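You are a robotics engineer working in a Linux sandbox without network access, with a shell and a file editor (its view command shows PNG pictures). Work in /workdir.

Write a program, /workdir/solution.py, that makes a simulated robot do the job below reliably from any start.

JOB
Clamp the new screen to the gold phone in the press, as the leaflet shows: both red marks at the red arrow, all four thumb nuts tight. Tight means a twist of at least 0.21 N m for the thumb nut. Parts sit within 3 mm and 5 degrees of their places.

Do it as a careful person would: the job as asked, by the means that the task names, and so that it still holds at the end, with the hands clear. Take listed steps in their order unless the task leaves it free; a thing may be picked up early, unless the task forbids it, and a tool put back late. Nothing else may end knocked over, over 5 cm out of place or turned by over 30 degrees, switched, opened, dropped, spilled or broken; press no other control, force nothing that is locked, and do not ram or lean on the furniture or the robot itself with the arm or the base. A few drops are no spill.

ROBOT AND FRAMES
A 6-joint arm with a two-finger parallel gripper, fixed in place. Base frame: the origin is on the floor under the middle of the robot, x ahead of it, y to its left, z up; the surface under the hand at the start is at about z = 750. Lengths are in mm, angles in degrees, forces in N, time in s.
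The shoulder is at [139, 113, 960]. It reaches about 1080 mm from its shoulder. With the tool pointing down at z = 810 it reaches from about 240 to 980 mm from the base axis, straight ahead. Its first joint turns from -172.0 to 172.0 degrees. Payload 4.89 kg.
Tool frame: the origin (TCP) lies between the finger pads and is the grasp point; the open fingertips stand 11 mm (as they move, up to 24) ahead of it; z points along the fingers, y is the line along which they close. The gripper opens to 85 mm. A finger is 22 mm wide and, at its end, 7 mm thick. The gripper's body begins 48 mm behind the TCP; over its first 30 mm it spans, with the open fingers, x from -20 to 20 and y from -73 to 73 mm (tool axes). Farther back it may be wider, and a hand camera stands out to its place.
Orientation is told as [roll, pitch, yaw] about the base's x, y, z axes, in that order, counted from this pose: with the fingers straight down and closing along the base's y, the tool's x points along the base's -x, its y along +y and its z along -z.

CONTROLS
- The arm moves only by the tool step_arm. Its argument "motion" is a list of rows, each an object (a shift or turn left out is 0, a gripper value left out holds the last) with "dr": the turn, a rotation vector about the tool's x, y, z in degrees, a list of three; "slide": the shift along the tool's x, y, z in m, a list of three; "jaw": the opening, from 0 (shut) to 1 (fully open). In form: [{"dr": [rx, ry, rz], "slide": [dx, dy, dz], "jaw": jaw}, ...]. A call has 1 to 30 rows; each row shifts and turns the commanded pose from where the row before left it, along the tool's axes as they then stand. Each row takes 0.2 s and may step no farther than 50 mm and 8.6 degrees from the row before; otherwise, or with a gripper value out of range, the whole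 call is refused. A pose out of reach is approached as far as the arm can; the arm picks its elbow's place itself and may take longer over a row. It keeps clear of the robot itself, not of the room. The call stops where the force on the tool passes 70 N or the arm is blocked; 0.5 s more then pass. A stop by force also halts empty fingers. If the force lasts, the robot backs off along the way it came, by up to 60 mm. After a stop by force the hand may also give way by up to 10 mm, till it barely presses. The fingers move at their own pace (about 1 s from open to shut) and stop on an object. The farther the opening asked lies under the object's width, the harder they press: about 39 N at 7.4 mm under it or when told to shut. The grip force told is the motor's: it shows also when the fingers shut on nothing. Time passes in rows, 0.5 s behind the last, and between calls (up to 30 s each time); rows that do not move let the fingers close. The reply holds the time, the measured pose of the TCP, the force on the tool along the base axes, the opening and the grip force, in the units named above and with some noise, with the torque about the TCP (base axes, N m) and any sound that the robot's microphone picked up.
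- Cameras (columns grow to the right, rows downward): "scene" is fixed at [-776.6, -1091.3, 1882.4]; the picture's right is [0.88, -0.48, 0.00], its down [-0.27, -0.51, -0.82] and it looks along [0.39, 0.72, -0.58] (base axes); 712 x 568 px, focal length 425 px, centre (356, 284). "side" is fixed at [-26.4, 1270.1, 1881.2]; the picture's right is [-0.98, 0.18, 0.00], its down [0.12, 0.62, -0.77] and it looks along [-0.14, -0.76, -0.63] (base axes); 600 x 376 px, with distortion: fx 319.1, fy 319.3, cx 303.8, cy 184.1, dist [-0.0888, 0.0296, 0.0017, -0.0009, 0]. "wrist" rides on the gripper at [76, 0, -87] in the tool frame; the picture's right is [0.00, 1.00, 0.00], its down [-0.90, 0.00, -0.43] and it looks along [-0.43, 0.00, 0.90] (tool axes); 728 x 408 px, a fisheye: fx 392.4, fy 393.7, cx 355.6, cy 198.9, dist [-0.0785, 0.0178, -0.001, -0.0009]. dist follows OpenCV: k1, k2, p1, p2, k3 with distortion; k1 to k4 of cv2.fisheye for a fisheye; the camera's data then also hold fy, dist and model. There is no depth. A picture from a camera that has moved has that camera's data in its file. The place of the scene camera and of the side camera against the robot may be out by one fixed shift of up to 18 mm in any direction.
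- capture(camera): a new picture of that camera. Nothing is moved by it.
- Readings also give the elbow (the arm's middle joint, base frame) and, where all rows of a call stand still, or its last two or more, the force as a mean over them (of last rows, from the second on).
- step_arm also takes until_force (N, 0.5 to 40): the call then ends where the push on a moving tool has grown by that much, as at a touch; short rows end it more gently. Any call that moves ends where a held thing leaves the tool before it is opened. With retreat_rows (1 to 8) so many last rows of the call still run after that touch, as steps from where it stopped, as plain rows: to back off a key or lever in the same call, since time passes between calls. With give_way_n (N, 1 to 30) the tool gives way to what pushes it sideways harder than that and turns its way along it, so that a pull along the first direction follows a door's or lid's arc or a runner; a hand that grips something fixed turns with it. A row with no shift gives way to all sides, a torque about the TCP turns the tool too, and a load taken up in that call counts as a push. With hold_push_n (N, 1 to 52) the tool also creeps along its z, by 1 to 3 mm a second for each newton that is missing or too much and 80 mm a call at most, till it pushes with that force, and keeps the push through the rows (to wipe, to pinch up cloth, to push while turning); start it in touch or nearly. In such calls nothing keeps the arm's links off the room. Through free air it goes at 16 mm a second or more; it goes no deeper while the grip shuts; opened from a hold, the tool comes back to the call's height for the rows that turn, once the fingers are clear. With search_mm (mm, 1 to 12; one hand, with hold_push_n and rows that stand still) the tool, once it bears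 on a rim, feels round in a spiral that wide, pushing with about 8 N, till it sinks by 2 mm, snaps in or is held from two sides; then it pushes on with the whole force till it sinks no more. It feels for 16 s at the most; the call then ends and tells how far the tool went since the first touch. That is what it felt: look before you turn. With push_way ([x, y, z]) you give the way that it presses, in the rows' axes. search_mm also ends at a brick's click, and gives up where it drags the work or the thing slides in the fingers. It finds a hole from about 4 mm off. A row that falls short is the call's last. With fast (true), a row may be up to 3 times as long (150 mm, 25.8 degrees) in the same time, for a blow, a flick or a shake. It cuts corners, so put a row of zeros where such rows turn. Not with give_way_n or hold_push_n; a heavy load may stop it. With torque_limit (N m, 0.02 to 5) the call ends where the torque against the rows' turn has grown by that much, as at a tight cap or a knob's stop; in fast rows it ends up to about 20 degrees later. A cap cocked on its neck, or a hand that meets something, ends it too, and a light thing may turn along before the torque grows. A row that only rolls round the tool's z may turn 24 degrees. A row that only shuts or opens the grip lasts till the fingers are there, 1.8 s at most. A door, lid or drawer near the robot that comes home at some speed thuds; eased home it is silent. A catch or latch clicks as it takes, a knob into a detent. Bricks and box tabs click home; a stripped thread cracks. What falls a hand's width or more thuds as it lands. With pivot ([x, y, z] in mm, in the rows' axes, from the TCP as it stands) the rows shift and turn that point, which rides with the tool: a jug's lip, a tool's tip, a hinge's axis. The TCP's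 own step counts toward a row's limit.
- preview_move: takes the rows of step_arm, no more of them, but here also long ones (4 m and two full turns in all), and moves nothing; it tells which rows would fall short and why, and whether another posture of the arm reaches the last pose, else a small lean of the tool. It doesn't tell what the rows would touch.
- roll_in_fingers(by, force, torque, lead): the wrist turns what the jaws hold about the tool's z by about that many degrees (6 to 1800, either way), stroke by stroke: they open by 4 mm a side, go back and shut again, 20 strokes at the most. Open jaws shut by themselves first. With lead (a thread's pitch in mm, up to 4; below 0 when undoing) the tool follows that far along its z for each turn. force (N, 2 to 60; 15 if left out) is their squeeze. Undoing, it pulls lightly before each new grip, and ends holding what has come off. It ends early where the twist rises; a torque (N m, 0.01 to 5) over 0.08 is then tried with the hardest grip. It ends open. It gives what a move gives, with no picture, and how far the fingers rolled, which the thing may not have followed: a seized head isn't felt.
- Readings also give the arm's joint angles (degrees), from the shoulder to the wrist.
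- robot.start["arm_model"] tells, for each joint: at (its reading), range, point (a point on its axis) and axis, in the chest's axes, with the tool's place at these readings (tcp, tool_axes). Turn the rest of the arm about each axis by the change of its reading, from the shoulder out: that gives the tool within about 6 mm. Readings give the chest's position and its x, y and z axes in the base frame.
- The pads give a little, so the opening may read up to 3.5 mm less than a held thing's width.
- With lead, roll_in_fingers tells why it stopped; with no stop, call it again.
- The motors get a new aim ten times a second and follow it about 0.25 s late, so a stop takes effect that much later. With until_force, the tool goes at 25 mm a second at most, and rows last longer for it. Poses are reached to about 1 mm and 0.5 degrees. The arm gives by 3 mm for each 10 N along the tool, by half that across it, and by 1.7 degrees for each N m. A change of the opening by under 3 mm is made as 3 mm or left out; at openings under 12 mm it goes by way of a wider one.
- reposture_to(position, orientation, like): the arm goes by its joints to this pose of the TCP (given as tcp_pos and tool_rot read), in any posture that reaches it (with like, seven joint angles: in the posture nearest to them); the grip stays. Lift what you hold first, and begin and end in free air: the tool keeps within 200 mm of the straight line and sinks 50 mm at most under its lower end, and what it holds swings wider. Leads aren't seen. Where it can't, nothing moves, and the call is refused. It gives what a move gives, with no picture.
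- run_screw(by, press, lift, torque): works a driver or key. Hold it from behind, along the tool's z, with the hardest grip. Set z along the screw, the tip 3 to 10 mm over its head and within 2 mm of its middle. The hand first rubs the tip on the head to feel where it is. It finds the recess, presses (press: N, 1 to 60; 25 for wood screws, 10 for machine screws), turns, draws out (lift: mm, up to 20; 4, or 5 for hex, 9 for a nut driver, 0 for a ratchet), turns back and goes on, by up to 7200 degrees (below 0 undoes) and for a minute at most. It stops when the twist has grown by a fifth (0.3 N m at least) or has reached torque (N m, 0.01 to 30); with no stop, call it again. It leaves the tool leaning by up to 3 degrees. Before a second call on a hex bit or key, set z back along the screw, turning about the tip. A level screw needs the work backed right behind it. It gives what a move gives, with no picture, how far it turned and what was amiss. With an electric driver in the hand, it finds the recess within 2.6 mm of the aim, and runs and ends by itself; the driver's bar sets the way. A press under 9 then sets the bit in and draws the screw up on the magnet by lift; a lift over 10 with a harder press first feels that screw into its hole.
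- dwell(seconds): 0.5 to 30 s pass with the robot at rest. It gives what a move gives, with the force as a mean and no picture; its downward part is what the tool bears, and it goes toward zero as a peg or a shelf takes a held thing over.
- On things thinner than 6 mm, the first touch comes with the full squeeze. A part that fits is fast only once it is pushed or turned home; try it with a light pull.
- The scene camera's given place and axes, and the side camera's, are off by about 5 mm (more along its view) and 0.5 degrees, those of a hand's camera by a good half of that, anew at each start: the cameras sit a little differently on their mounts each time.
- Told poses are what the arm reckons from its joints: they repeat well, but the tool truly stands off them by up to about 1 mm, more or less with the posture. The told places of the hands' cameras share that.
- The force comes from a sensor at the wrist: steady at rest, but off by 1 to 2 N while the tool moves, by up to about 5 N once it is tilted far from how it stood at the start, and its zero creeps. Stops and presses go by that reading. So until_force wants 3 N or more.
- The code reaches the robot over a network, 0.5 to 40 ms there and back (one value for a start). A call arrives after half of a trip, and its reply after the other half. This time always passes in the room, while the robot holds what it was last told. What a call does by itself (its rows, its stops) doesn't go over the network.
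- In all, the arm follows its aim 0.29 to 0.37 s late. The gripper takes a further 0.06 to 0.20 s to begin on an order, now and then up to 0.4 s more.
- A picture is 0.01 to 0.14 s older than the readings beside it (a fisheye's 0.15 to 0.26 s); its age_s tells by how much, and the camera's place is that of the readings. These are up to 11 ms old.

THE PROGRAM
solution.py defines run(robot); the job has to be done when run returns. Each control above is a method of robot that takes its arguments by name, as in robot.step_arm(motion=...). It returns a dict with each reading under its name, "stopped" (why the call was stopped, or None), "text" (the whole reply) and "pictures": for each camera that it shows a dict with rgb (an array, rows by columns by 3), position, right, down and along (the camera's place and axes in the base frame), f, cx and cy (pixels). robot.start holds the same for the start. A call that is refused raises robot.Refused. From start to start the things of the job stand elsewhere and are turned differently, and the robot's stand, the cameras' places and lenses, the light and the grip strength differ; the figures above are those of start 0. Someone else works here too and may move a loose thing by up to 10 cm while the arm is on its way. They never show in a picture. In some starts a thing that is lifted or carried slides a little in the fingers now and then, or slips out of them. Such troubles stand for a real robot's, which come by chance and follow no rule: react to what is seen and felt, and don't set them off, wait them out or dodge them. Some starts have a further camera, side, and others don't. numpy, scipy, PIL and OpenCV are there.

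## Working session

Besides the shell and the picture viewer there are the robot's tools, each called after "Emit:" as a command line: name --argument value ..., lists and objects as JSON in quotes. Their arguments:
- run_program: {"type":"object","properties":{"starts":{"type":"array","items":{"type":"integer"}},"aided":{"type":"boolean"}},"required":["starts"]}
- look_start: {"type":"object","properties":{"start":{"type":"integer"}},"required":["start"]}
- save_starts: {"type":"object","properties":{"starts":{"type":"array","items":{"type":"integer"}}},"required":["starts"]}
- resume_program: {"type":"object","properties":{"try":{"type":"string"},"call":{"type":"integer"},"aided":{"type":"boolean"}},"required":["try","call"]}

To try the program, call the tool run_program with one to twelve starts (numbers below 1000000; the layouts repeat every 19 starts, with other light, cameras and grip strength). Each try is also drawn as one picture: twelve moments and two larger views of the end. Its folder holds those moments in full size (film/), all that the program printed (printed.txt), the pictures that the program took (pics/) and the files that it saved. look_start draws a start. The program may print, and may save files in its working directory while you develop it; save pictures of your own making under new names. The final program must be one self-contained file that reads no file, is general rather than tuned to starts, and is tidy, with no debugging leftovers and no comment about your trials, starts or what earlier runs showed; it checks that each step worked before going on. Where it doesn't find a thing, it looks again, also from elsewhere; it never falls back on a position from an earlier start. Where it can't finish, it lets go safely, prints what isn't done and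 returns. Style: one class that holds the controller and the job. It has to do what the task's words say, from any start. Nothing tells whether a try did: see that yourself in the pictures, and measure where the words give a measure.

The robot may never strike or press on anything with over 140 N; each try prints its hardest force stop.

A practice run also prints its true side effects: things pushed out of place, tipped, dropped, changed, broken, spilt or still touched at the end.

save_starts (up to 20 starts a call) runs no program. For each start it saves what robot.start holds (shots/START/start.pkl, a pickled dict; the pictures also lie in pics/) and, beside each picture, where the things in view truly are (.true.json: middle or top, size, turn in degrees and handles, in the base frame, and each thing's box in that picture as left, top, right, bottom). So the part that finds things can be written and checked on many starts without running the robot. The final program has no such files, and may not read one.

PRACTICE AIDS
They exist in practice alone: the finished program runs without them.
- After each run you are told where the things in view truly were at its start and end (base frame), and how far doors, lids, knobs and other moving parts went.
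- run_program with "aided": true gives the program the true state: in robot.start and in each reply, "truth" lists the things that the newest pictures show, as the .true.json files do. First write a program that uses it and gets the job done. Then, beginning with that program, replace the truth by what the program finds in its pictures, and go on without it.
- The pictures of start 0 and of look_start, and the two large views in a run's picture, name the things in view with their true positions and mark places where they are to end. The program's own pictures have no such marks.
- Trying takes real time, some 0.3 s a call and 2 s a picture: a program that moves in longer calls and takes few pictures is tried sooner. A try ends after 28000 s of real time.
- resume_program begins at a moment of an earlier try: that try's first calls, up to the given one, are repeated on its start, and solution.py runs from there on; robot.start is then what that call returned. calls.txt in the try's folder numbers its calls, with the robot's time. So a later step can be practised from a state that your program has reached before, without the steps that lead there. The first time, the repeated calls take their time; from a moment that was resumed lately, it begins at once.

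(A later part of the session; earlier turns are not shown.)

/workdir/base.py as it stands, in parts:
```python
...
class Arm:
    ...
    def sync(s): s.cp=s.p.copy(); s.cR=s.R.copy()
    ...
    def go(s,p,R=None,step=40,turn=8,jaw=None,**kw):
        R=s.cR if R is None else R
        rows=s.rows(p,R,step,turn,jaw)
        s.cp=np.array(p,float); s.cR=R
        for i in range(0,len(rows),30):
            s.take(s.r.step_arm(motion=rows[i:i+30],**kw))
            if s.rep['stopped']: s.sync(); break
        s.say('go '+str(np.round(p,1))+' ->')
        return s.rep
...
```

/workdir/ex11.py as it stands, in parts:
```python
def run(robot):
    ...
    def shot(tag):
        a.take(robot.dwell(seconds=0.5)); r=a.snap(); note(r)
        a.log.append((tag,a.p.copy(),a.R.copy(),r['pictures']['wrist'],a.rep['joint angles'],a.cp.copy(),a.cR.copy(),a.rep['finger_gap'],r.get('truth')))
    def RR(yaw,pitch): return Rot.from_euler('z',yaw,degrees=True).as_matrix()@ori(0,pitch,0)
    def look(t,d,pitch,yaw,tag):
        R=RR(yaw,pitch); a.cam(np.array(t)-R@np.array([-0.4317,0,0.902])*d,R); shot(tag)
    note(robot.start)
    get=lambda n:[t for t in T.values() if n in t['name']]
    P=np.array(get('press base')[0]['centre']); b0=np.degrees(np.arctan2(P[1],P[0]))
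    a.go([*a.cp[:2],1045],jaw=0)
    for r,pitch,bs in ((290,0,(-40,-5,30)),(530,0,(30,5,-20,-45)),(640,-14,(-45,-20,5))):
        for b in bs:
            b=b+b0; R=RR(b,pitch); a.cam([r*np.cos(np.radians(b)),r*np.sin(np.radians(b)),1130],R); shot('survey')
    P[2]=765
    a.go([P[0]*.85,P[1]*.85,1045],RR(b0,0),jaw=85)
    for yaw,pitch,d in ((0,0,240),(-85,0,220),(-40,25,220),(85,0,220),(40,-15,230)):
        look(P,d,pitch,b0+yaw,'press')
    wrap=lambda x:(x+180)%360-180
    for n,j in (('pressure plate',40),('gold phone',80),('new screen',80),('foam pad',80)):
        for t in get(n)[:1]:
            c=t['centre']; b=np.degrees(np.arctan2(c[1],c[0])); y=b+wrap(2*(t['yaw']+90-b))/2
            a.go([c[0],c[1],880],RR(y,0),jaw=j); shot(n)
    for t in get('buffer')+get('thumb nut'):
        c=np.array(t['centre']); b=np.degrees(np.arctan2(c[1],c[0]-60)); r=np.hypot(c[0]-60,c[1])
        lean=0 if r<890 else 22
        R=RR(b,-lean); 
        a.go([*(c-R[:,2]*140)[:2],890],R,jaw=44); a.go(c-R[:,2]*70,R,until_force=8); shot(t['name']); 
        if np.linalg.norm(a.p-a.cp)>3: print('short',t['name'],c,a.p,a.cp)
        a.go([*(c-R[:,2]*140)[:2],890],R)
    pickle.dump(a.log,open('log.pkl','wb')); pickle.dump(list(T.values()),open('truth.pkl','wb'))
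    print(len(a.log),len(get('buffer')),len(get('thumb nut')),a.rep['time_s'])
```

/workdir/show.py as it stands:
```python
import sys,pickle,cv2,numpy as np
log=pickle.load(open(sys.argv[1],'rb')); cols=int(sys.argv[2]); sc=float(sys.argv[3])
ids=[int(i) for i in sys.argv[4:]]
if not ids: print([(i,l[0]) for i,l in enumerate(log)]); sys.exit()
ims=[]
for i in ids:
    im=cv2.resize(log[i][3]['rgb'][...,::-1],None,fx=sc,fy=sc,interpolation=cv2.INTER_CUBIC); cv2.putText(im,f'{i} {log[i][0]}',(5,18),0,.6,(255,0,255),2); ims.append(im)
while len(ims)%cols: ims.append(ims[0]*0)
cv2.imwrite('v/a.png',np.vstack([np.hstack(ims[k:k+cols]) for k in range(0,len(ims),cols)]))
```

View /workdir/runs/013_start0/film.png

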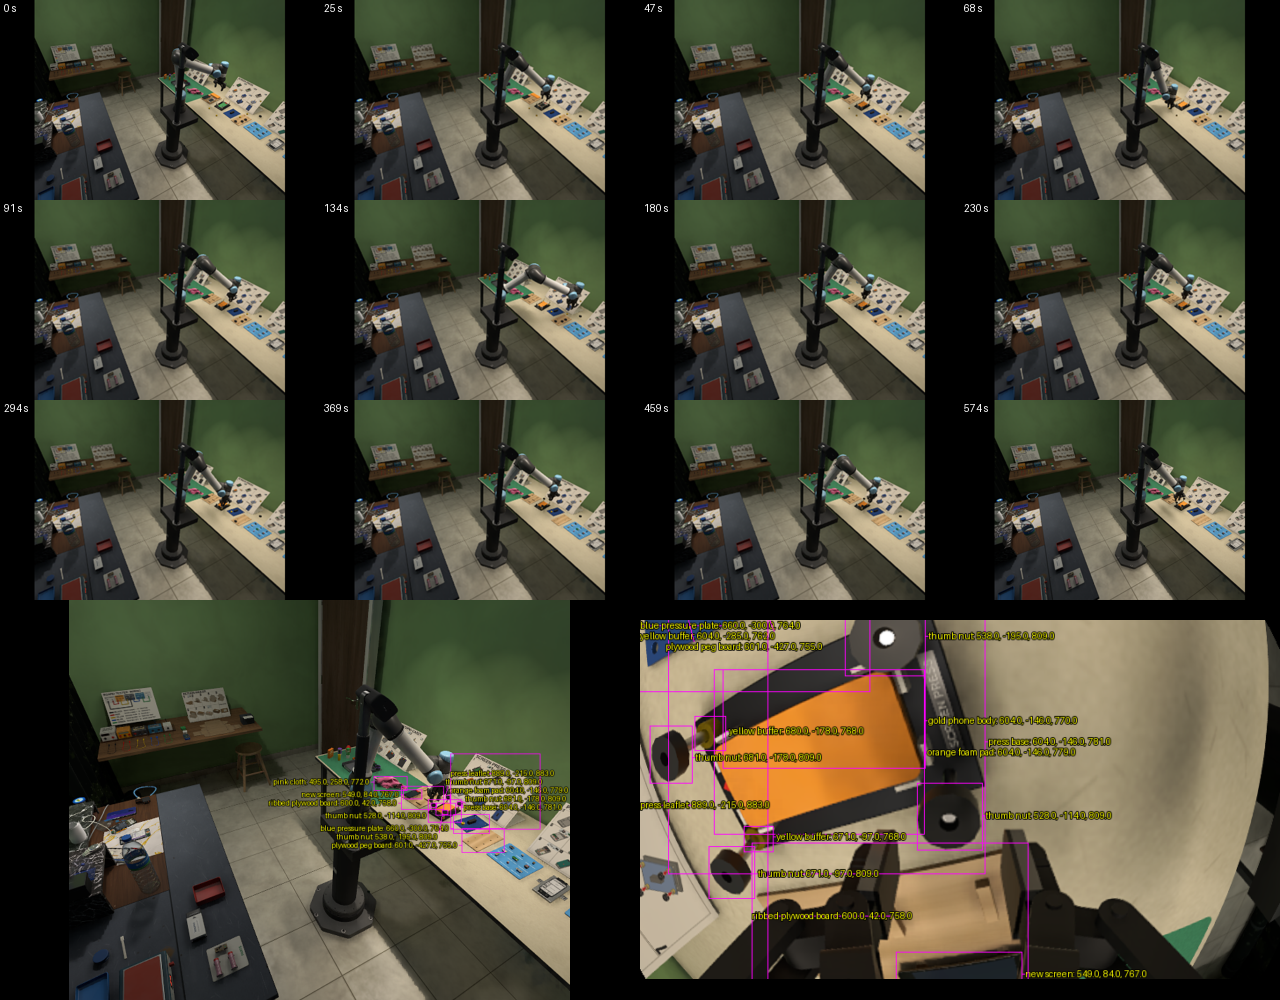

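```bash
cd /workdir; python show.py runs/012_start1/log.pkl 4 0.66 $(seq 0 26)
```

```text
(no output)
```

View /workdir/v/a.png

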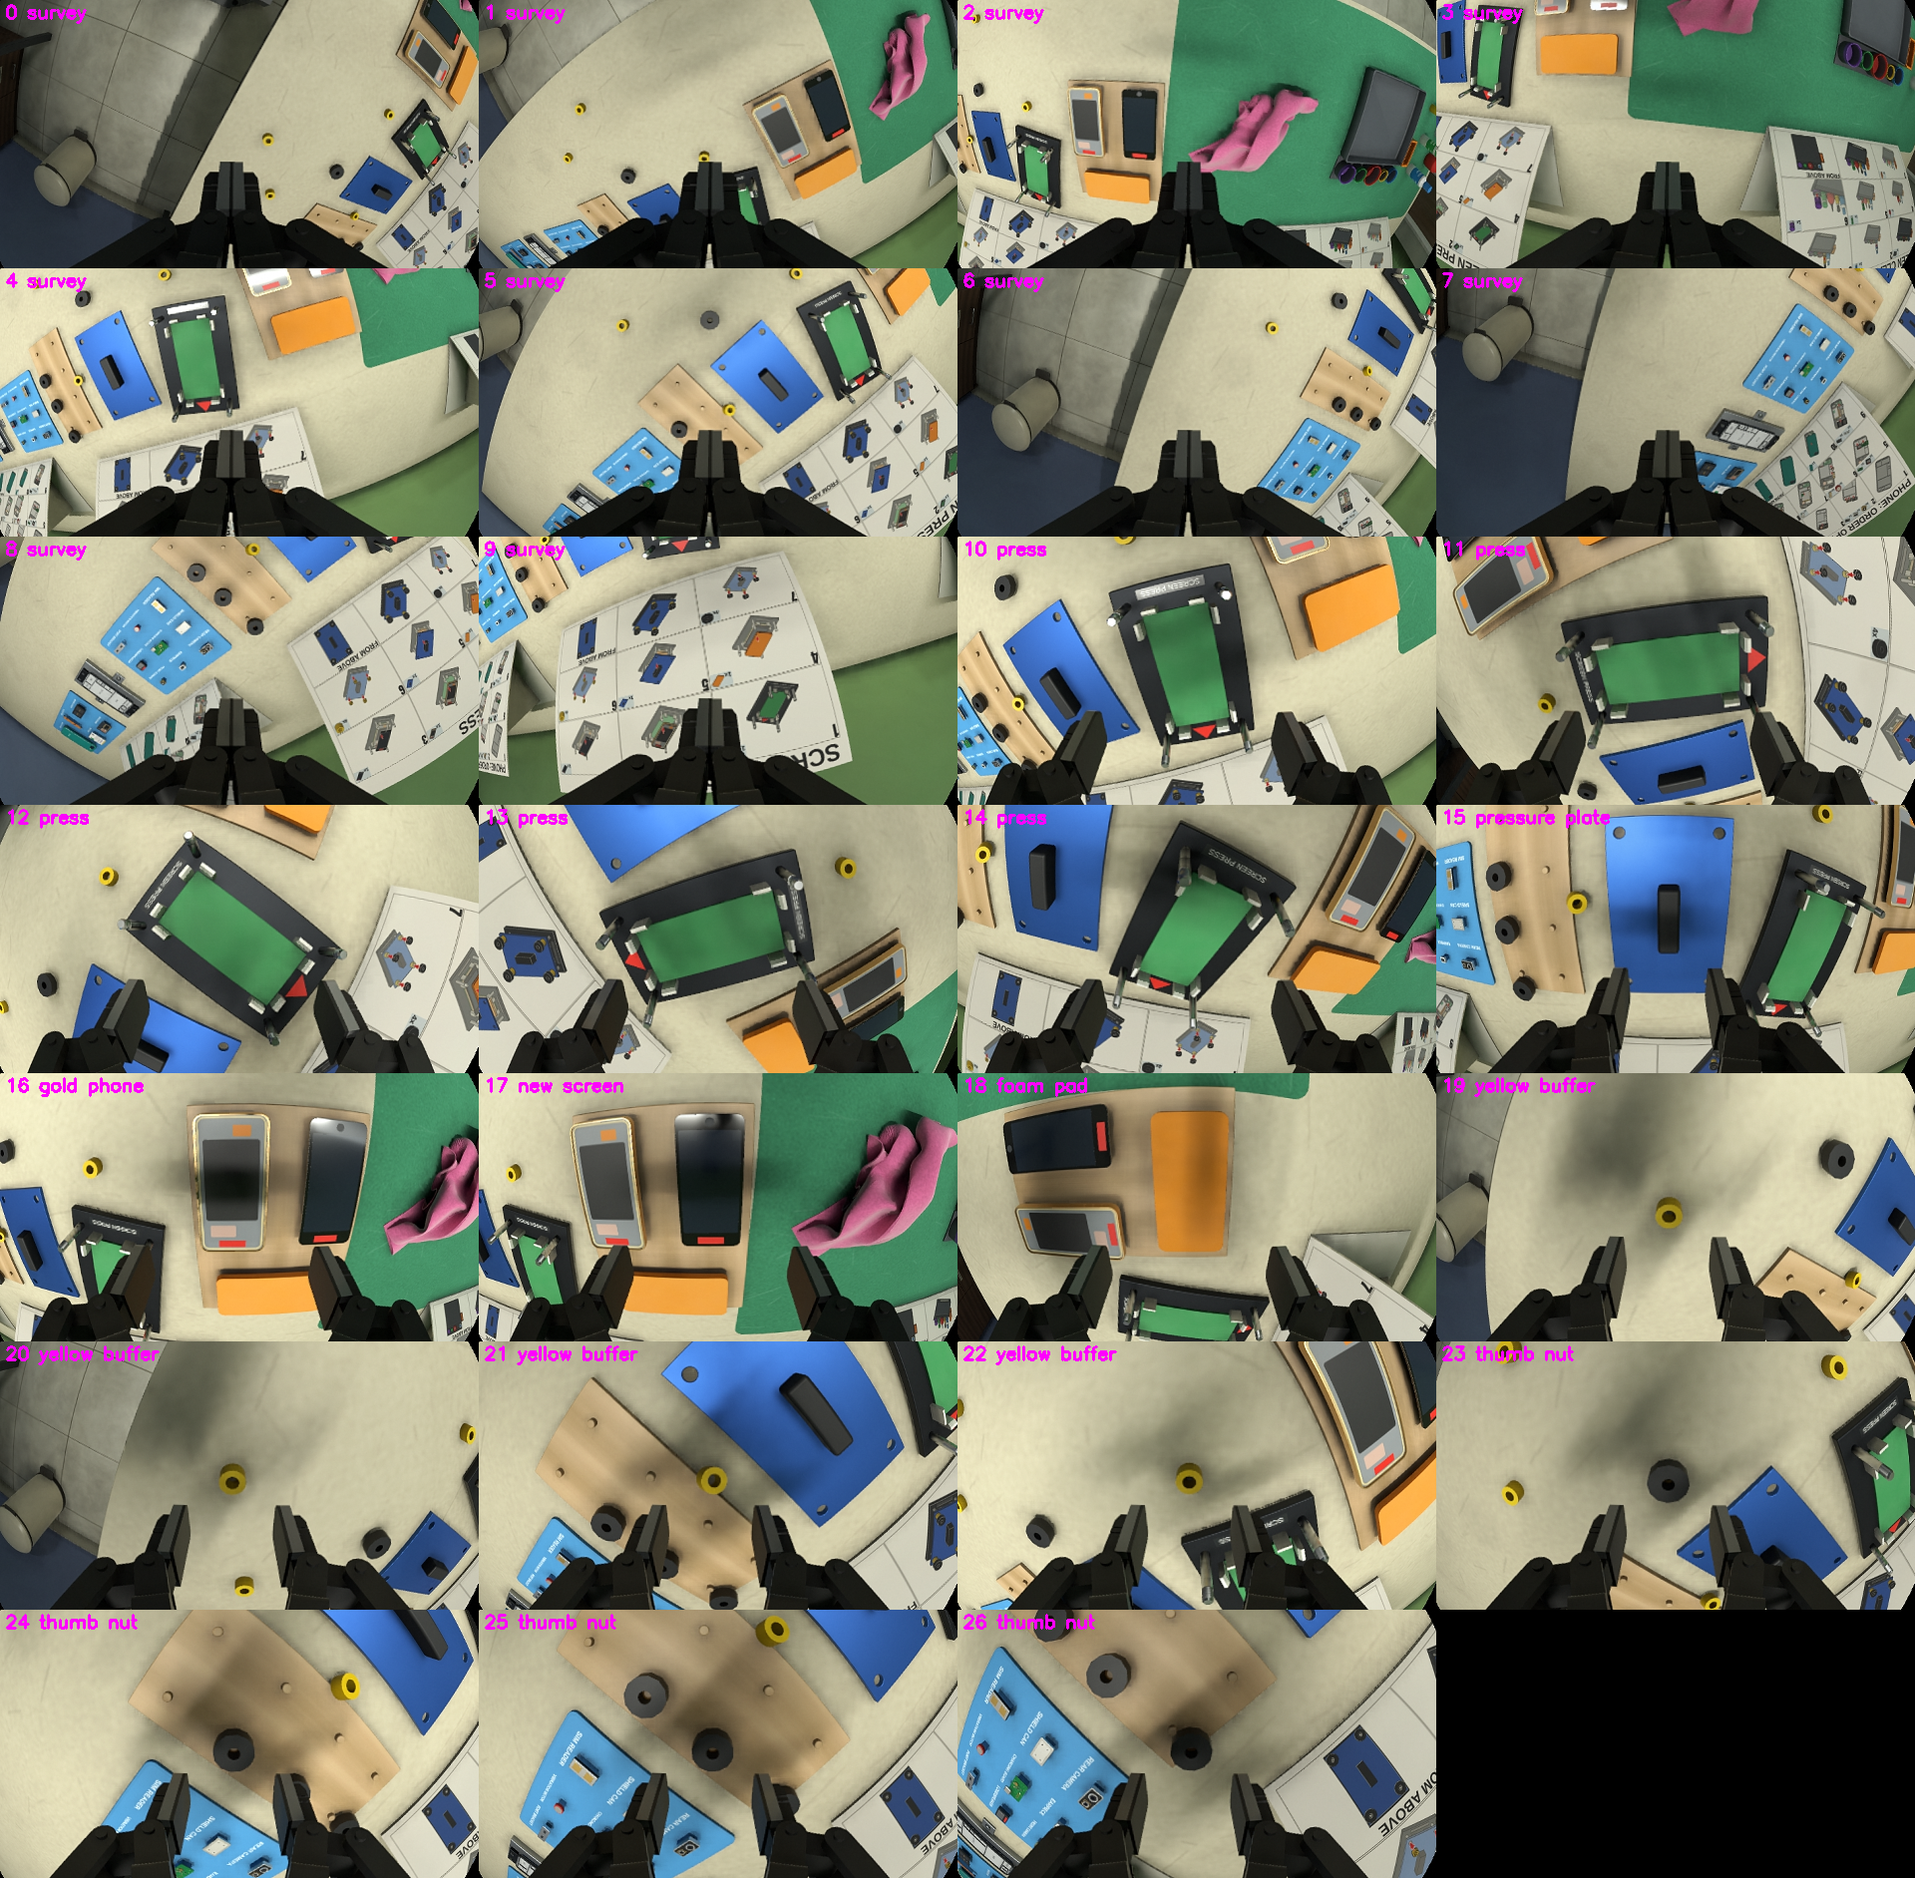

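```bash
cd /workdir; python - <<'E'
s=open('base.py').read()
s=s.replace("if s.rep['stopped']: s.sync(); break","if s.rep['stopped'] or np.linalg.norm(s.p-s.cp)>4 and i+30>=len(rows):\n                print('SHORT/STOP',np.round(s.cp),s.p,(s.rep['stopped'] or '')[:40]) if np.linalg.norm(s.p-s.cp)>8 else 0\n                s.sync(); break")
open('base.py','w').write(s)
s=open('ex11.py').read()
s=s.replace("((290,0,(-40,-5,30)),(530,0,(30,5,-20,-45)),(640,-14,(-45,-20,5)))","((350,0,(-35,0,35)),(600,-8,(30,0,-30)))")
s=s.replace("a.go([*(c-R[:,2]*140)[:2],890],R,jaw=44); a.go(c-R[:,2]*70,R,until_force=8); shot(t['name']); ",
 "a.go([*(c-R[:,2]*140)[:2],890],R,jaw=44)\n        if lean==0:\n            R2=RR(b+60,0); a.go(c-R2[:,2]*105,R2); shot('side '+t['name'])\n        else:\n            shot('side '+t['name'])\n        a.go(c-R[:,2]*70,R,until_force=8); shot(t['name'])")
open('ex11.py','w').write(s)
E
cat base.py ex11.py > solution.py; python - <<'E'
import pickle,numpy as np
np.set_printoptions(suppress=True,linewidth=200,precision=2)
from scipy.spatial.transform import Rotation as Rot
for s in (1,2):
  log=pickle.load(open(f'/workdir/runs/012_start{s}/log.pkl','rb'))
  X=np.array([np.r_[l[2].T@(l[3]['position']-l[1]),l[2].T@l[3]['along']*57.3,l[7]] for l in log]); print(X[::2]); print(X.std(0))
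E
```

```text
[[ 76.91  -0.   -85.73 -24.6   -0.04  51.75   0.  ]
 [ 76.31   0.12 -85.67 -24.57   0.05  51.76   0.  ]
 [ 76.79   0.37 -85.73 -24.58  -0.03  51.76   0.  ]
 [ 76.6   -0.41 -85.73 -24.64   0.01  51.73   0.  ]
 [ 76.88   0.27 -86.02 -24.64  -0.08  51.73   0.  ]
 [ 76.58   0.29 -85.9  -24.57  -0.04  51.77  85.2 ]
 [ 76.45   0.18 -85.57 -24.61  -0.    51.74  85.2 ]
 [ 76.7    0.61 -85.98 -24.63   0.01  51.74  85.2 ]
 [ 76.53   0.35 -85.5  -24.62   0.06  51.75  80.  ]
 [ 76.54  -0.22 -85.83 -24.66  -0.05  51.73  80.  ]
 [ 76.7   -0.09 -85.63 -24.64  -0.04  51.73  44.  ]
 [ 76.78   0.28 -85.77 -24.59  -0.02  51.76  44.  ]
 [ 76.93  -0.08 -85.73 -24.58  -0.06  51.76  44.  ]
 [ 76.96  -0.08 -85.94 -24.64  -0.08  51.73  44.  ]]
[ 0.23  0.3   0.16  0.03  0.04  0.01 33.95]
[[ 76.13  -0.12 -85.5  -24.63  -0.02  51.73   0.  ]
 [ 76.33  -0.68 -85.5  -24.55  -0.04  51.77   0.  ]
 [ 76.38  -0.36 -85.67 -24.6   -0.07  51.74   0.  ]
 [ 75.93  -0.1  -85.63 -24.72  -0.05  51.7    0.  ]
 [ 76.1   -0.13 -85.58 -24.65   0.01  51.72   0.  ]
 [ 76.07  -0.45 -85.47 -24.64  -0.06  51.73  85.1 ]
 [ 75.3   -0.24 -86.15 -24.64  -0.04  51.74  85.1 ]
 [ 76.52  -0.5  -85.76 -24.62   0.01  51.74  85.1 ]
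 [ 76.49  -0.2  -85.5  -24.6   -0.09  51.75  80.  ]
 [ 76.8   -0.31 -85.6  -24.57   0.03  51.76  80.  ]
 [ 76.31  -0.25 -85.6  -24.62  -0.07  51.74  44.1 ]
 [ 75.88  -0.84 -85.56 -24.62   0.01  51.75  44.1 ]
 [ 76.04   0.18 -85.64 -24.68  -0.06  51.71  44.1 ]
 [ 76.04  -0.25 -85.57 -24.69  -0.09  51.71  44.1 ]]
[ 0.34  0.24  0.17  0.04  0.04  0.02 33.93]
```

Emit:
run_program --starts '[9,10,11,12,13,14,15,16,17,18]' --aided true

```text
start 9: the program ran to its end; ended at 129 s after 111 calls; force stops 0; side effects: none; picture: runs/014_start9/film.png
truly, at the start (base frame, mm): press base middle [342.0, 575.0, 781.0], turned -1.0 degrees; gold phone body middle [205.0, 464.0, 770.0], turned -2.0 degrees; new screen middle [115.0, 466.0, 767.0], turned -2.0 degrees; orange foam pad middle [163.0, 590.0, 770.0], turned 88.0 degrees; blue pressure plate middle [479.0, 554.0, 764.0], turned -3.0 degrees; yellow buffer middle [635.0, 535.0, 762.0], turned 132.0 degrees; yellow buffer middle [597.0, 497.0, 762.0], turned -44.0 degrees; yellow buffer middle [444.0, 402.0, 756.0], turned -95.0 degrees; yellow buffer middle [518.0, 309.0, 756.0], turned -170.0 degrees; thumb nut middle [715.0, 418.0, 757.0], turned 119.0 degrees; thumb nut middle [659.0, 489.0, 763.0], turned -105.0 degrees; thumb nut middle [641.0, 577.0, 763.0], turned 1.0 degrees; thumb nut middle [534.0, 689.0, 757.0], turned 86.0 degrees; ribbed plywood board middle [161.0, 512.0, 758.0], turned -2.0 degrees; pink cloth middle [-58.0, 445.0, 772.0], its own corners [[-158.0, 403.0, 751.0], [-72.0, 405.0, 751.0], [42.0, 507.0, 751.0], [-87.0, 511.0, 751.0]], 24% lying open; press leaflet middle [386.0, 846.0, 883.0], turned -4.0 degrees
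truly, at the end (base frame, mm): press base middle [342.0, 575.0, 781.0], turned -1.0 degrees; gold phone body middle [205.0, 464.0, 770.0], turned -2.0 degrees; new screen middle [115.0, 466.0, 767.0], turned -2.0 degrees; orange foam pad middle [163.0, 590.0, 770.0], turned 88.0 degrees; blue pressure plate middle [479.0, 554.0, 764.0], turned -3.0 degrees; yellow buffer middle [635.0, 535.0, 762.0], turned 132.0 degrees; yellow buffer middle [597.0, 497.0, 762.0], turned -44.0 degrees; thumb nut middle [715.0, 418.0, 757.0], turned 119.0 degrees; thumb nut middle [659.0, 489.0, 763.0], turned -105.0 degrees; thumb nut middle [641.0, 577.0, 763.0], turned 1.0 degrees; thumb nut middle [534.0, 689.0, 757.0], turned 86.0 degrees; plywood peg board middle [614.0, 548.0, 755.0], turned 1.0 degrees; press leaflet middle [386.0, 846.0, 883.0], turned -4.0 degrees; rear camera middle [745.0, 623.0, 766.0], turned -2.0 degrees; shield can middle [743.0, 567.0, 764.0], turned -2.0 degrees; sim reader middle [741.0, 511.0, 765.0], turned -2.0 degrees
31 4 4 128.9

start 10: the program ran to its end; ended at 132 s after 111 calls; force stops 0; side effects: none; picture: runs/014_start10/film.png
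truly, at the start (base frame, mm): press base middle [570.0, -156.0, 781.0], turned -99.0 degrees; gold phone body middle [473.0, -18.0, 770.0], turned -94.0 degrees; new screen middle [480.0, 71.0, 767.0], turned -94.0 degrees; orange foam pad middle [601.0, 17.0, 770.0], turned -4.0 degrees; blue pressure plate middle [357.0, -232.0, 764.0], turned -176.0 degrees; yellow buffer middle [521.0, -283.0, 756.0], turned -97.0 degrees; yellow buffer middle [444.0, -388.0, 762.0], turned -117.0 degrees; yellow buffer middle [626.0, -378.0, 762.0], turned -167.0 degrees; yellow buffer middle [656.0, -263.0, 756.0], turned -59.0 degrees; thumb nut middle [377.0, -454.0, 757.0], turned -129.0 degrees; thumb nut middle [518.0, -449.0, 763.0], turned -90.0 degrees; thumb nut middle [575.0, -450.0, 763.0], turned -90.0 degrees; thumb nut middle [705.0, -364.0, 757.0], turned -139.0 degrees; ribbed plywood board middle [524.0, 23.0, 758.0], turned -94.0 degrees; plywood peg board middle [547.0, -423.0, 755.0], turned -90.0 degrees; press leaflet middle [832.0, -86.0, 883.0], turned -82.0 degrees
truly, at the end (base frame, mm): press base middle [570.0, -156.0, 781.0], turned -99.0 degrees; gold phone body middle [473.0, -18.0, 770.0], turned -94.0 degrees; new screen middle [480.0, 71.0, 767.0], turned -94.0 degrees; orange foam pad middle [601.0, 17.0, 770.0], turned -4.0 degrees; blue pressure plate middle [357.0, -232.0, 764.0], turned -176.0 degrees; yellow buffer middle [521.0, -283.0, 756.0], turned -97.0 degrees; yellow buffer middle [444.0, -388.0, 762.0], turned -117.0 degrees; yellow buffer middle [626.0, -378.0, 762.0], turned -167.0 degrees; yellow buffer middle [656.0, -263.0, 756.0], turned -59.0 degrees; thumb nut middle [377.0, -454.0, 757.0], turned -129.0 degrees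; thumb nut middle [518.0, -449.0, 763.0], turned -90.0 degrees; thumb nut middle [575.0, -450.0, 763.0], turned -90.0 degrees; thumb nut middle [705.0, -364.0, 757.0], turned -139.0 degrees; plywood peg board middle [547.0, -423.0, 755.0], turned -90.0 degrees; rear camera middle [623.0, -545.0, 766.0], turned -92.0 degrees; shield can middle [567.0, -543.0, 764.0], turned -92.0 degrees
31 4 4 132.0

start 11: the program ran to its end; ended at 132 s after 108 calls; force stops 0; side effects: none; picture: runs/014_start11/film.png
truly, at the start (base frame, mm): press base middle [572.0, -344.0, 781.0], turned -90.0 degrees; gold phone body middle [482.0, -211.0, 770.0], turned -98.0 degrees; new screen middle [495.0, -121.0, 767.0], turned -98.0 degrees; orange foam pad middle [612.0, -184.0, 770.0], turned -8.0 degrees; blue pressure plate middle [531.0, -475.0, 764.0], turned -88.0 degrees; yellow buffer middle [738.0, -706.0, 756.0], turned -31.0 degrees; yellow buffer middle [391.0, -443.0, 756.0], turned 38.0 degrees; yellow buffer middle [386.0, -643.0, 756.0], turned -67.0 degrees; yellow buffer middle [839.0, -564.0, 756.0], turned -57.0 degrees; thumb nut middle [397.0, -535.0, 757.0], turned -15.0 degrees; thumb nut middle [481.0, -593.0, 763.0], turned 145.0 degrees; thumb nut middle [607.0, -582.0, 763.0], turned 52.0 degrees; thumb nut middle [792.0, -557.0, 757.0], turned -115.0 degrees; ribbed plywood board middle [535.0, -173.0, 758.0], turned -98.0 degrees
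truly, at the end (base frame, mm): press base middle [572.0, -344.0, 781.0], turned -90.0 degrees; gold phone body middle [482.0, -211.0, 770.0], turned -98.0 degrees; new screen middle [495.0, -121.0, 767.0], turned -98.0 degrees; orange foam pad middle [612.0, -184.0, 770.0], turned -8.0 degrees; blue pressure plate middle [531.0, -475.0, 764.0], turned -88.0 degrees; yellow buffer middle [738.0, -706.0, 756.0], turned -31.0 degrees; yellow buffer middle [391.0, -443.0, 756.0], turned 38.0 degrees; yellow buffer middle [386.0, -643.0, 756.0], turned -67.0 degrees; yellow buffer middle [839.0, -564.0, 756.0], turned -57.0 degrees; thumb nut middle [397.0, -535.0, 757.0], turned -15.0 degrees; thumb nut middle [481.0, -593.0, 763.0], turned 145.0 degrees; thumb nut middle [607.0, -582.0, 763.0], turned 52.0 degrees; thumb nut middle [792.0, -557.0, 757.0], turned -115.0 degrees; press leaflet middle [860.0, -293.0, 883.0], turned -93.0 degrees; plywood peg board middle [551.0, -627.0, 755.0], turned -90.0 degrees; rear camera middle [623.0, -745.0, 766.0], turned -92.0 degrees
SHORT/STOP [ 818. -549.  821.] [ 801.6 -537.3  871.4] stopped in row 1: the force on the tool 
31 4 4 131.6

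start 12: the program ran to its end; ended at 138 s after 110 calls; force stops 0; side effects: none; picture: runs/014_start12/film.png
truly, at the start (base frame, mm): press base middle [658.0, -200.0, 781.0], turned -90.0 degrees; gold phone body middle [549.0, -59.0, 770.0], turned -99.0 degrees; new screen middle [562.0, 30.0, 767.0], turned -99.0 degrees; orange foam pad middle [679.0, -33.0, 770.0], turned -9.0 degrees; blue pressure plate middle [701.0, -338.0, 764.0], turned -89.0 degrees; yellow buffer middle [882.0, -514.0, 756.0], turned 73.0 degrees; yellow buffer middle [511.0, -259.0, 756.0], turned 21.0 degrees; yellow buffer middle [842.0, -414.0, 756.0], turned -16.0 degrees; yellow buffer middle [778.0, -84.0, 756.0], turned 159.0 degrees; thumb nut middle [450.0, -333.0, 757.0], turned -111.0 degrees; thumb nut middle [541.0, -499.0, 763.0], turned 34.0 degrees; thumb nut middle [632.0, -451.0, 763.0], turned 46.0 degrees; thumb nut middle [763.0, -507.0, 757.0], turned 122.0 degrees; pink cloth middle [545.0, 208.0, 772.0], its own corners [[503.0, 308.0, 751.0], [505.0, 222.0, 751.0], [607.0, 108.0, 751.0], [611.0, 238.0, 751.0]], 24% lying open; ribbed plywood board middle [602.0, -21.0, 758.0], turned -99.0 degrees
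truly, at the end (base frame, mm): press base middle [658.0, -200.0, 781.0], turned -90.0 degrees; gold phone body middle [549.0, -59.0, 770.0], turned -99.0 degrees; new screen middle [562.0, 30.0, 767.0], turned -99.0 degrees; orange foam pad middle [679.0, -33.0, 770.0], turned -9.0 degrees; blue pressure plate middle [701.0, -338.0, 764.0], turned -89.0 degrees; yellow buffer middle [842.0, -414.0, 756.0], turned -16.0 degrees; thumb nut middle [450.0, -333.0, 757.0], turned -111.0 degrees; thumb nut middle [541.0, -499.0, 763.0], turned 34.0 degrees; thumb nut middle [632.0, -451.0, 763.0], turned 46.0 degrees; thumb nut middle [763.0, -507.0, 757.0], turned 122.0 degrees; rear camera middle [723.0, -595.0, 766.0], turned -92.0 degrees; shield can middle [667.0, -593.0, 764.0], turned -92.0 degrees; earpiece middle [721.0, -657.0, 765.0], turned -92.0 degrees; plywood peg board middle [617.0, -488.0, 755.0], turned -92.0 degrees; sim reader middle [611.0, -591.0, 765.0], turned -92.0 degrees; charging board middle [664.0, -655.0, 766.0], turned -92.0 degrees
31 4 4 137.7

start 13: the program ran to its end; ended at 132 s after 110 calls; force stops 0; side effects: none; picture: runs/014_start13/film.png
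truly, at the start (base frame, mm): press base middle [635.0, -306.0, 781.0], turned -95.0 degrees; gold phone body middle [536.0, -150.0, 770.0], turned -82.0 degrees; new screen middle [523.0, -61.0, 767.0], turned -82.0 degrees; orange foam pad middle [653.0, -88.0, 770.0], turned 8.0 degrees; blue pressure plate middle [613.0, -437.0, 764.0], turned -90.0 degrees; yellow buffer middle [543.0, -603.0, 762.0], turned -146.0 degrees; yellow buffer middle [446.0, -368.0, 756.0], turned -86.0 degrees; yellow buffer middle [355.0, -471.0, 756.0], turned 108.0 degrees; yellow buffer middle [459.0, -424.0, 756.0], turned 145.0 degrees; thumb nut middle [411.0, -677.0, 757.0], turned -64.0 degrees; thumb nut middle [562.0, -528.0, 763.0], turned 55.0 degrees; thumb nut middle [597.0, -600.0, 763.0], turned -2.0 degrees; thumb nut middle [781.0, -639.0, 757.0], turned -74.0 degrees
truly, at the end (base frame, mm): press base middle [635.0, -306.0, 781.0], turned -95.0 degrees; gold phone body middle [536.0, -150.0, 770.0], turned -82.0 degrees; new screen middle [523.0, -61.0, 767.0], turned -82.0 degrees; orange foam pad middle [653.0, -88.0, 770.0], turned 8.0 degrees; blue pressure plate middle [613.0, -437.0, 764.0], turned -90.0 degrees; yellow buffer middle [543.0, -603.0, 762.0], turned -146.0 degrees; yellow buffer middle [446.0, -368.0, 756.0], turned -86.0 degrees; yellow buffer middle [355.0, -471.0, 756.0], turned 108.0 degrees; yellow buffer middle [459.0, -424.0, 756.0], turned 145.0 degrees; thumb nut middle [411.0, -677.0, 757.0], turned -64.0 degrees; thumb nut middle [562.0, -528.0, 763.0], turned 55.0 degrees; thumb nut middle [597.0, -600.0, 763.0], turned -2.0 degrees; thumb nut middle [781.0, -639.0, 757.0], turned -74.0 degrees; rear camera middle [673.0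, -695.0, 766.0], turned -92.0 degrees; plywood peg board middle [601.0, -577.0, 755.0], turned -90.0 degrees; shield can middle [617.0, -693.0, 764.0], turned -92.0 degrees
31 4 4 131.9

start 14: the program ran to its end; ended at 131 s after 110 calls; force stops 0; side effects: none; picture: runs/014_start14/film.png
truly, at the start (base frame, mm): press base middle [629.0, -296.0, 781.0], turned -87.0 degrees; gold phone body middle [508.0, -148.0, 770.0], turned -95.0 degrees; new screen middle [516.0, -58.0, 767.0], turned -95.0 degrees; orange foam pad middle [636.0, -115.0, 770.0], turned -5.0 degrees; blue pressure plate middle [401.0, -353.0, 764.0], turned -108.0 degrees; yellow buffer middle [778.0, -651.0, 756.0], turned 83.0 degrees; yellow buffer middle [356.0, -599.0, 756.0], turned -45.0 degrees; yellow buffer middle [638.0, -479.0, 756.0], turned -129.0 degrees; yellow buffer middle [663.0, -546.0, 762.0], turned -177.0 degrees; thumb nut middle [450.0, -558.0, 757.0], turned -37.0 degrees; thumb nut middle [573.0, -604.0, 763.0], turned -90.0 degrees; thumb nut middle [630.0, -604.0, 763.0], turned -90.0 degrees; thumb nut middle [698.0, -607.0, 764.0], turned -123.0 degrees; ribbed plywood board middle [559.0, -107.0, 758.0], turned -95.0 degrees; pink cloth middle [495.0, 108.0, 772.0], its own corners [[453.0, 208.0, 751.0], [455.0, 122.0, 751.0], [557.0, 8.0, 751.0], [561.0, 138.0, 751.0]], 24% lying open; press leaflet middle [868.0, -339.0, 883.0], turned -94.0 degrees
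truly, at the end (base frame, mm): press base middle [629.0, -296.0, 781.0], turned -87.0 degrees; gold phone body middle [508.0, -148.0, 770.0], turned -95.0 degrees; new screen middle [516.0, -58.0, 767.0], turned -95.0 degrees; orange foam pad middle [636.0, -115.0, 770.0], turned -5.0 degrees; blue pressure plate middle [401.0, -353.0, 764.0], turned -108.0 degrees; yellow buffer middle [778.0, -651.0, 756.0], turned 83.0 degrees; yellow buffer middle [356.0, -599.0, 756.0], turned -45.0 degrees; yellow buffer middle [638.0, -479.0, 756.0], turned -129.0 degrees; yellow buffer middle [663.0, -546.0, 762.0], turned -177.0 degrees; thumb nut middle [450.0, -558.0, 757.0], turned -37.0 degrees; thumb nut middle [573.0, -604.0, 763.0], turned -90.0 degrees; thumb nut middle [630.0, -604.0, 763.0], turned -90.0 degrees; thumb nut middle [698.0, -607.0, 764.0], turned -123.0 degrees; rear camera middle [673.0, -695.0, 766.0], turned -92.0 degrees; plywood peg board middle [601.0, -577.0, 755.0], turned -90.0 degrees; shield can middle [617.0, -693.0, 764.0], turned -92.0 degrees
31 4 4 130.6

start 15: the program ran to its end; ended at 131 s after 110 calls; force stops 0; side effects: none; picture: runs/014_start15/film.png
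truly, at the start (base frame, mm): press base middle [678.0, -187.0, 781.0], turned -92.0 degrees; gold phone body middle [620.0, -62.0, 770.0], turned -78.0 degrees; new screen middle [601.0, 26.0, 767.0], turned -78.0 degrees; orange foam pad middle [733.0, 8.0, 770.0], turned 12.0 degrees; blue pressure plate middle [649.0, -351.0, 764.0], turned -89.0 degrees; yellow buffer middle [775.0, -367.0, 756.0], turned 73.0 degrees; yellow buffer middle [576.0, -443.0, 762.0], turned -170.0 degrees; yellow buffer middle [548.0, -220.0, 756.0], turned -86.0 degrees; yellow buffer middle [515.0, -301.0, 756.0], turned 46.0 degrees; thumb nut middle [495.0, -544.0, 757.0], turned -15.0 degrees; thumb nut middle [589.0, -508.0, 763.0], turned 50.0 degrees; thumb nut middle [686.0, -521.0, 763.0], turned 31.0 degrees; thumb nut middle [801.0, -525.0, 757.0], turned -61.0 degrees
truly, at the end (base frame, mm): press base middle [678.0, -187.0, 781.0], turned -92.0 degrees; gold phone body middle [620.0, -62.0, 770.0], turned -78.0 degrees; new screen middle [601.0, 26.0, 767.0], turned -78.0 degrees; orange foam pad middle [733.0, 8.0, 770.0], turned 12.0 degrees; blue pressure plate middle [649.0, -351.0, 764.0], turned -89.0 degrees; yellow buffer middle [775.0, -367.0, 756.0], turned 73.0 degrees; yellow buffer middle [576.0, -443.0, 762.0], turned -170.0 degrees; yellow buffer middle [548.0, -220.0, 756.0], turned -86.0 degrees; yellow buffer middle [515.0, -301.0, 756.0], turned 46.0 degrees; thumb nut middle [495.0, -544.0, 757.0], turned -15.0 degrees; thumb nut middle [589.0, -508.0, 763.0], turned 50.0 degrees; thumb nut middle [686.0, -521.0, 763.0], turned 31.0 degrees; thumb nut middle [801.0, -525.0, 757.0], turned -61.0 degrees; rear camera middle [723.0, -595.0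, 766.0], turned -92.0 degrees; plywood peg board middle [651.0, -477.0, 755.0], turned -90.0 degrees; shield can middle [667.0, -593.0, 764.0], turned -92.0 degrees
31 4 4 130.6

start 16: the program ran to its end; ended at 128 s after 109 calls; force stops 0; side effects: none; picture: runs/014_start16/film.png
truly, at the start (base frame, mm): press base middle [398.0, -180.0, 781.0], turned 11.0 degrees; gold phone body middle [577.0, -154.0, 770.0], turned -87.0 degrees; new screen middle [572.0, -64.0, 767.0], turned -87.0 degrees; orange foam pad middle [699.0, -101.0, 770.0], turned 3.0 degrees; blue pressure plate middle [584.0, -315.0, 764.0], turned -148.0 degrees; yellow buffer middle [804.0, -564.0, 756.0], turned -141.0 degrees; yellow buffer middle [403.0, -400.0, 756.0], turned 83.0 degrees; yellow buffer middle [846.0, -527.0, 756.0], turned 77.0 degrees; yellow buffer middle [460.0, -532.0, 756.0], turned -147.0 degrees; thumb nut middle [509.0, -507.0, 764.0], turned -162.0 degrees; thumb nut middle [580.0, -565.0, 763.0], turned -90.0 degrees; thumb nut middle [637.0, -565.0, 763.0], turned -90.0 degrees; thumb nut middle [716.0, -443.0, 757.0], turned -32.0 degrees; plywood peg board middle [609.0, -538.0, 755.0], turned -90.0 degrees; sim reader middle [561.0, -641.0, 765.0], turned -92.0 degrees
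truly, at the end (base frame, mm): press base middle [398.0, -180.0, 781.0], turned 11.0 degrees; gold phone body middle [577.0, -154.0, 770.0], turned -87.0 degrees; new screen middle [572.0, -64.0, 767.0], turned -87.0 degrees; orange foam pad middle [699.0, -101.0, 770.0], turned 3.0 degrees; blue pressure plate middle [584.0, -315.0, 764.0], turned -148.0 degrees; yellow buffer middle [804.0, -564.0, 756.0], turned -141.0 degrees; yellow buffer middle [846.0, -527.0, 756.0], turned 77.0 degrees; yellow buffer middle [460.0, -532.0, 756.0], turned -147.0 degrees; thumb nut middle [509.0, -507.0, 764.0], turned -162.0 degrees; thumb nut middle [580.0, -565.0, 763.0], turned -90.0 degrees; thumb nut middle [637.0, -565.0, 763.0], turned -90.0 degrees; thumb nut middle [716.0, -443.0, 757.0], turned -32.0 degrees; plywood peg board middle [609.0, -538.0, 755.0], turned -90.0 degrees; rear camera middle [673.0, -645.0, 766.0], turned -92.0 degrees; press leaflet middle [891.0, -278.0, 883.0], turned -92.0 degrees; shield can middle [617.0, -643.0, 764.0], turned -92.0 degrees
SHORT/STOP [ 824. -512.  821.] [ 811.  -505.2  862.1] stopped in row 2: the force on the tool 
31 4 4 128.2

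start 17: the program ran to its end; ended at 130 s after 110 calls; force stops 0; side effects: none; picture: runs/014_start17/film.png
truly, at the start (base frame, mm): press base middle [551.0, -252.0, 781.0], turned -88.0 degrees; gold phone body middle [470.0, -128.0, 770.0], turned -93.0 degrees; new screen middle [475.0, -38.0, 767.0], turned -93.0 degrees; orange foam pad middle [598.0, -89.0, 770.0], turned -3.0 degrees; blue pressure plate middle [558.0, -390.0, 764.0], turned -88.0 degrees; yellow buffer middle [402.0, -299.0, 756.0], turned -18.0 degrees; yellow buffer middle [702.0, -190.0, 756.0], turned 127.0 degrees; yellow buffer middle [772.0, -572.0, 756.0], turned -41.0 degrees; yellow buffer middle [329.0, -574.0, 756.0], turned 155.0 degrees; thumb nut middle [337.0, -519.0, 757.0], turned -98.0 degrees; thumb nut middle [523.0, -554.0, 763.0], turned -90.0 degrees; thumb nut middle [581.0, -469.0, 760.0], turned -68.0 degrees; thumb nut middle [699.0, -493.0, 757.0], turned 46.0 degrees; plywood peg board middle [551.0, -527.0, 755.0], turned -90.0 degrees
truly, at the end (base frame, mm): press base middle [551.0, -252.0, 781.0], turned -88.0 degrees; gold phone body middle [470.0, -128.0, 770.0], turned -93.0 degrees; new screen middle [475.0, -38.0, 767.0], turned -93.0 degrees; orange foam pad middle [598.0, -89.0, 770.0], turned -3.0 degrees; blue pressure plate middle [558.0, -390.0, 764.0], turned -88.0 degrees; yellow buffer middle [702.0, -190.0, 756.0], turned 127.0 degrees; yellow buffer middle [772.0, -572.0, 756.0], turned -41.0 degrees; thumb nut middle [337.0, -519.0, 757.0], turned -98.0 degrees; thumb nut middle [523.0, -554.0, 763.0], turned -90.0 degrees; thumb nut middle [581.0, -469.0, 760.0], turned -68.0 degrees; thumb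 nut middle [699.0, -493.0, 757.0], turned 46.0 degrees; plywood peg board middle [551.0, -527.0, 755.0], turned -90.0 degrees; rear camera middle [623.0, -645.0, 766.0], turned -92.0 degrees; shield can middle [567.0, -643.0, 764.0], turned -92.0 degrees; press leaflet middle [837.0, -295.0, 883.0], turned -90.0 degrees; earpiece middle [621.0, -707.0, 765.0], turned -92.0 degrees
31 4 4 130.4

start 18: the program ran to its end; ended at 130 s after 111 calls; force stops 0; side effects: none; picture: runs/014_start18/film.png
truly, at the start (base frame, mm): press base middle [587.0, -241.0, 781.0], turned -98.0 degrees; gold phone body middle [451.0, -86.0, 770.0], turned -102.0 degrees; new screen middle [470.0, 2.0, 767.0], turned -102.0 degrees; orange foam pad middle [582.0, -68.0, 770.0], turned -12.0 degrees; blue pressure plate middle [560.0, -402.0, 764.0], turned -90.0 degrees; yellow buffer middle [372.0, -264.0, 756.0], turned 177.0 degrees; yellow buffer middle [422.0, -559.0, 756.0], turned -88.0 degrees; yellow buffer middle [328.0, -368.0, 756.0], turned -43.0 degrees; yellow buffer middle [543.0, -491.0, 762.0], turned -10.0 degrees; thumb nut middle [466.0, -554.0, 763.0], turned -90.0 degrees; thumb nut middle [523.0, -569.0, 764.0], turned -143.0 degrees; thumb nut middle [643.0, -541.0, 764.0], turned -114.0 degrees; thumb nut middle [692.0, -481.0, 757.0], turned -106.0 degrees; plywood peg board middle [551.0, -527.0, 755.0], turned -90.0 degrees; sim reader middle [511.0, -641.0, 765.0], turned -92.0 degrees; shield can middle [567.0, -643.0, 764.0], turned -92.0 degrees
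truly, at the end (base frame, mm): press base middle [587.0, -241.0, 781.0], turned -98.0 degrees; gold phone body middle [451.0, -86.0, 770.0], turned -102.0 degrees; new screen middle [470.0, 2.0, 767.0], turned -102.0 degrees; orange foam pad middle [582.0, -68.0, 770.0], turned -12.0 degrees; blue pressure plate middle [560.0, -402.0, 764.0], turned -90.0 degrees; yellow buffer middle [422.0, -559.0, 756.0], turned -88.0 degrees; yellow buffer middle [543.0, -491.0, 762.0], turned -10.0 degrees; thumb nut middle [466.0, -554.0, 763.0], turned -90.0 degrees; thumb nut middle [523.0, -569.0, 764.0], turned -143.0 degrees; thumb nut middle [643.0, -541.0, 764.0], turned -114.0 degrees; thumb nut middle [692.0, -481.0, 757.0], turned -106.0 degrees; plywood peg board middle [551.0, -527.0, 755.0], turned -90.0 degrees; rear camera middle [623.0, -645.0, 766.0], turned -92.0 degrees; shield can middle [567.0, -643.0, 764.0], turned -92.0 degrees; earpiece middle [621.0, -707.0, 765.0], turned -92.0 degrees; sim reader middle [511.0, -641.0, 765.0], turned -92.0 degrees
31 4 4 130.0
```

```bash
cd /workdir; cat > pick.py <<'E'
import sys,pickle,cv2,numpy as np,glob
# usage: pick.py cols scale start:id ...
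cols=int(sys.argv[1]); sc=float(sys.argv[2]); ims=[]
for a in sys.argv[3:]:
    s,i=a.split(':'); f=sorted(glob.glob(f'runs/01[24]_start{s}/log.pkl'))[-1]; l=pickle.load(open(f,'rb'))[int(i)]
    im=cv2.resize(l[3]['rgb'][...,::-1],None,fx=sc,fy=sc,interpolation=cv2.INTER_CUBIC); cv2.putText(im,f'{a} {l[0]} {np.round(l[1])}',(5,18),0,.55,(255,0,255),2); ims.append(im)
while len(ims)%cols: ims.append(ims[0]*0)
cv2.imwrite('v/a.png',np.vstack([np.hstack(ims[k:k+cols]) for k in range(0,len(ims),cols)]))
E
python - <<'E'
import pickle,numpy as np
for s in (11,12,16,15,14):
    log=pickle.load(open(f'/workdir/runs/014_start{s}/log.pkl','rb'))
    print(s,[(i,l[1].round().tolist()) for i,l in enumerate(log) if i>14 and l[1][0]>720])
E
```

```text
11 [(21, [797.0, -533.0, 889.0]), (22, [802.0, -537.0, 872.0]), (29, [750.0, -527.0, 888.0]), (30, [772.0, -542.0, 820.0])]
12 [(15, [837.0, -486.0, 890.0]), (16, [859.0, -500.0, 821.0]), (19, [841.0, -414.0, 861.0]), (20, [841.0, -414.0, 826.0]), (21, [778.0, -84.0, 862.0]), (22, [778.0, -84.0, 826.0]), (29, [763.0, -507.0, 862.0]), (30, [763.0, -507.0, 826.0])]
16 [(15, [762.0, -534.0, 890.0]), (16, [783.0, -549.0, 821.0]), (19, [802.0, -499.0, 890.0]), (20, [811.0, -505.0, 863.0])]
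15 [(15, [775.0, -367.0, 862.0]), (16, [775.0, -367.0, 826.0]), (29, [758.0, -494.0, 891.0]), (30, [779.0, -510.0, 822.0])]
14 [(15, [739.0, -616.0, 890.0]), (16, [758.0, -633.0, 821.0])]
```

```bash
cd /workdir; python pick.py 3 0.85 11:21 11:22 11:30 12:15 12:16 12:20 12:22 16:19 16:20 15:16 11:4 12:4
```

```text
(no output)
```

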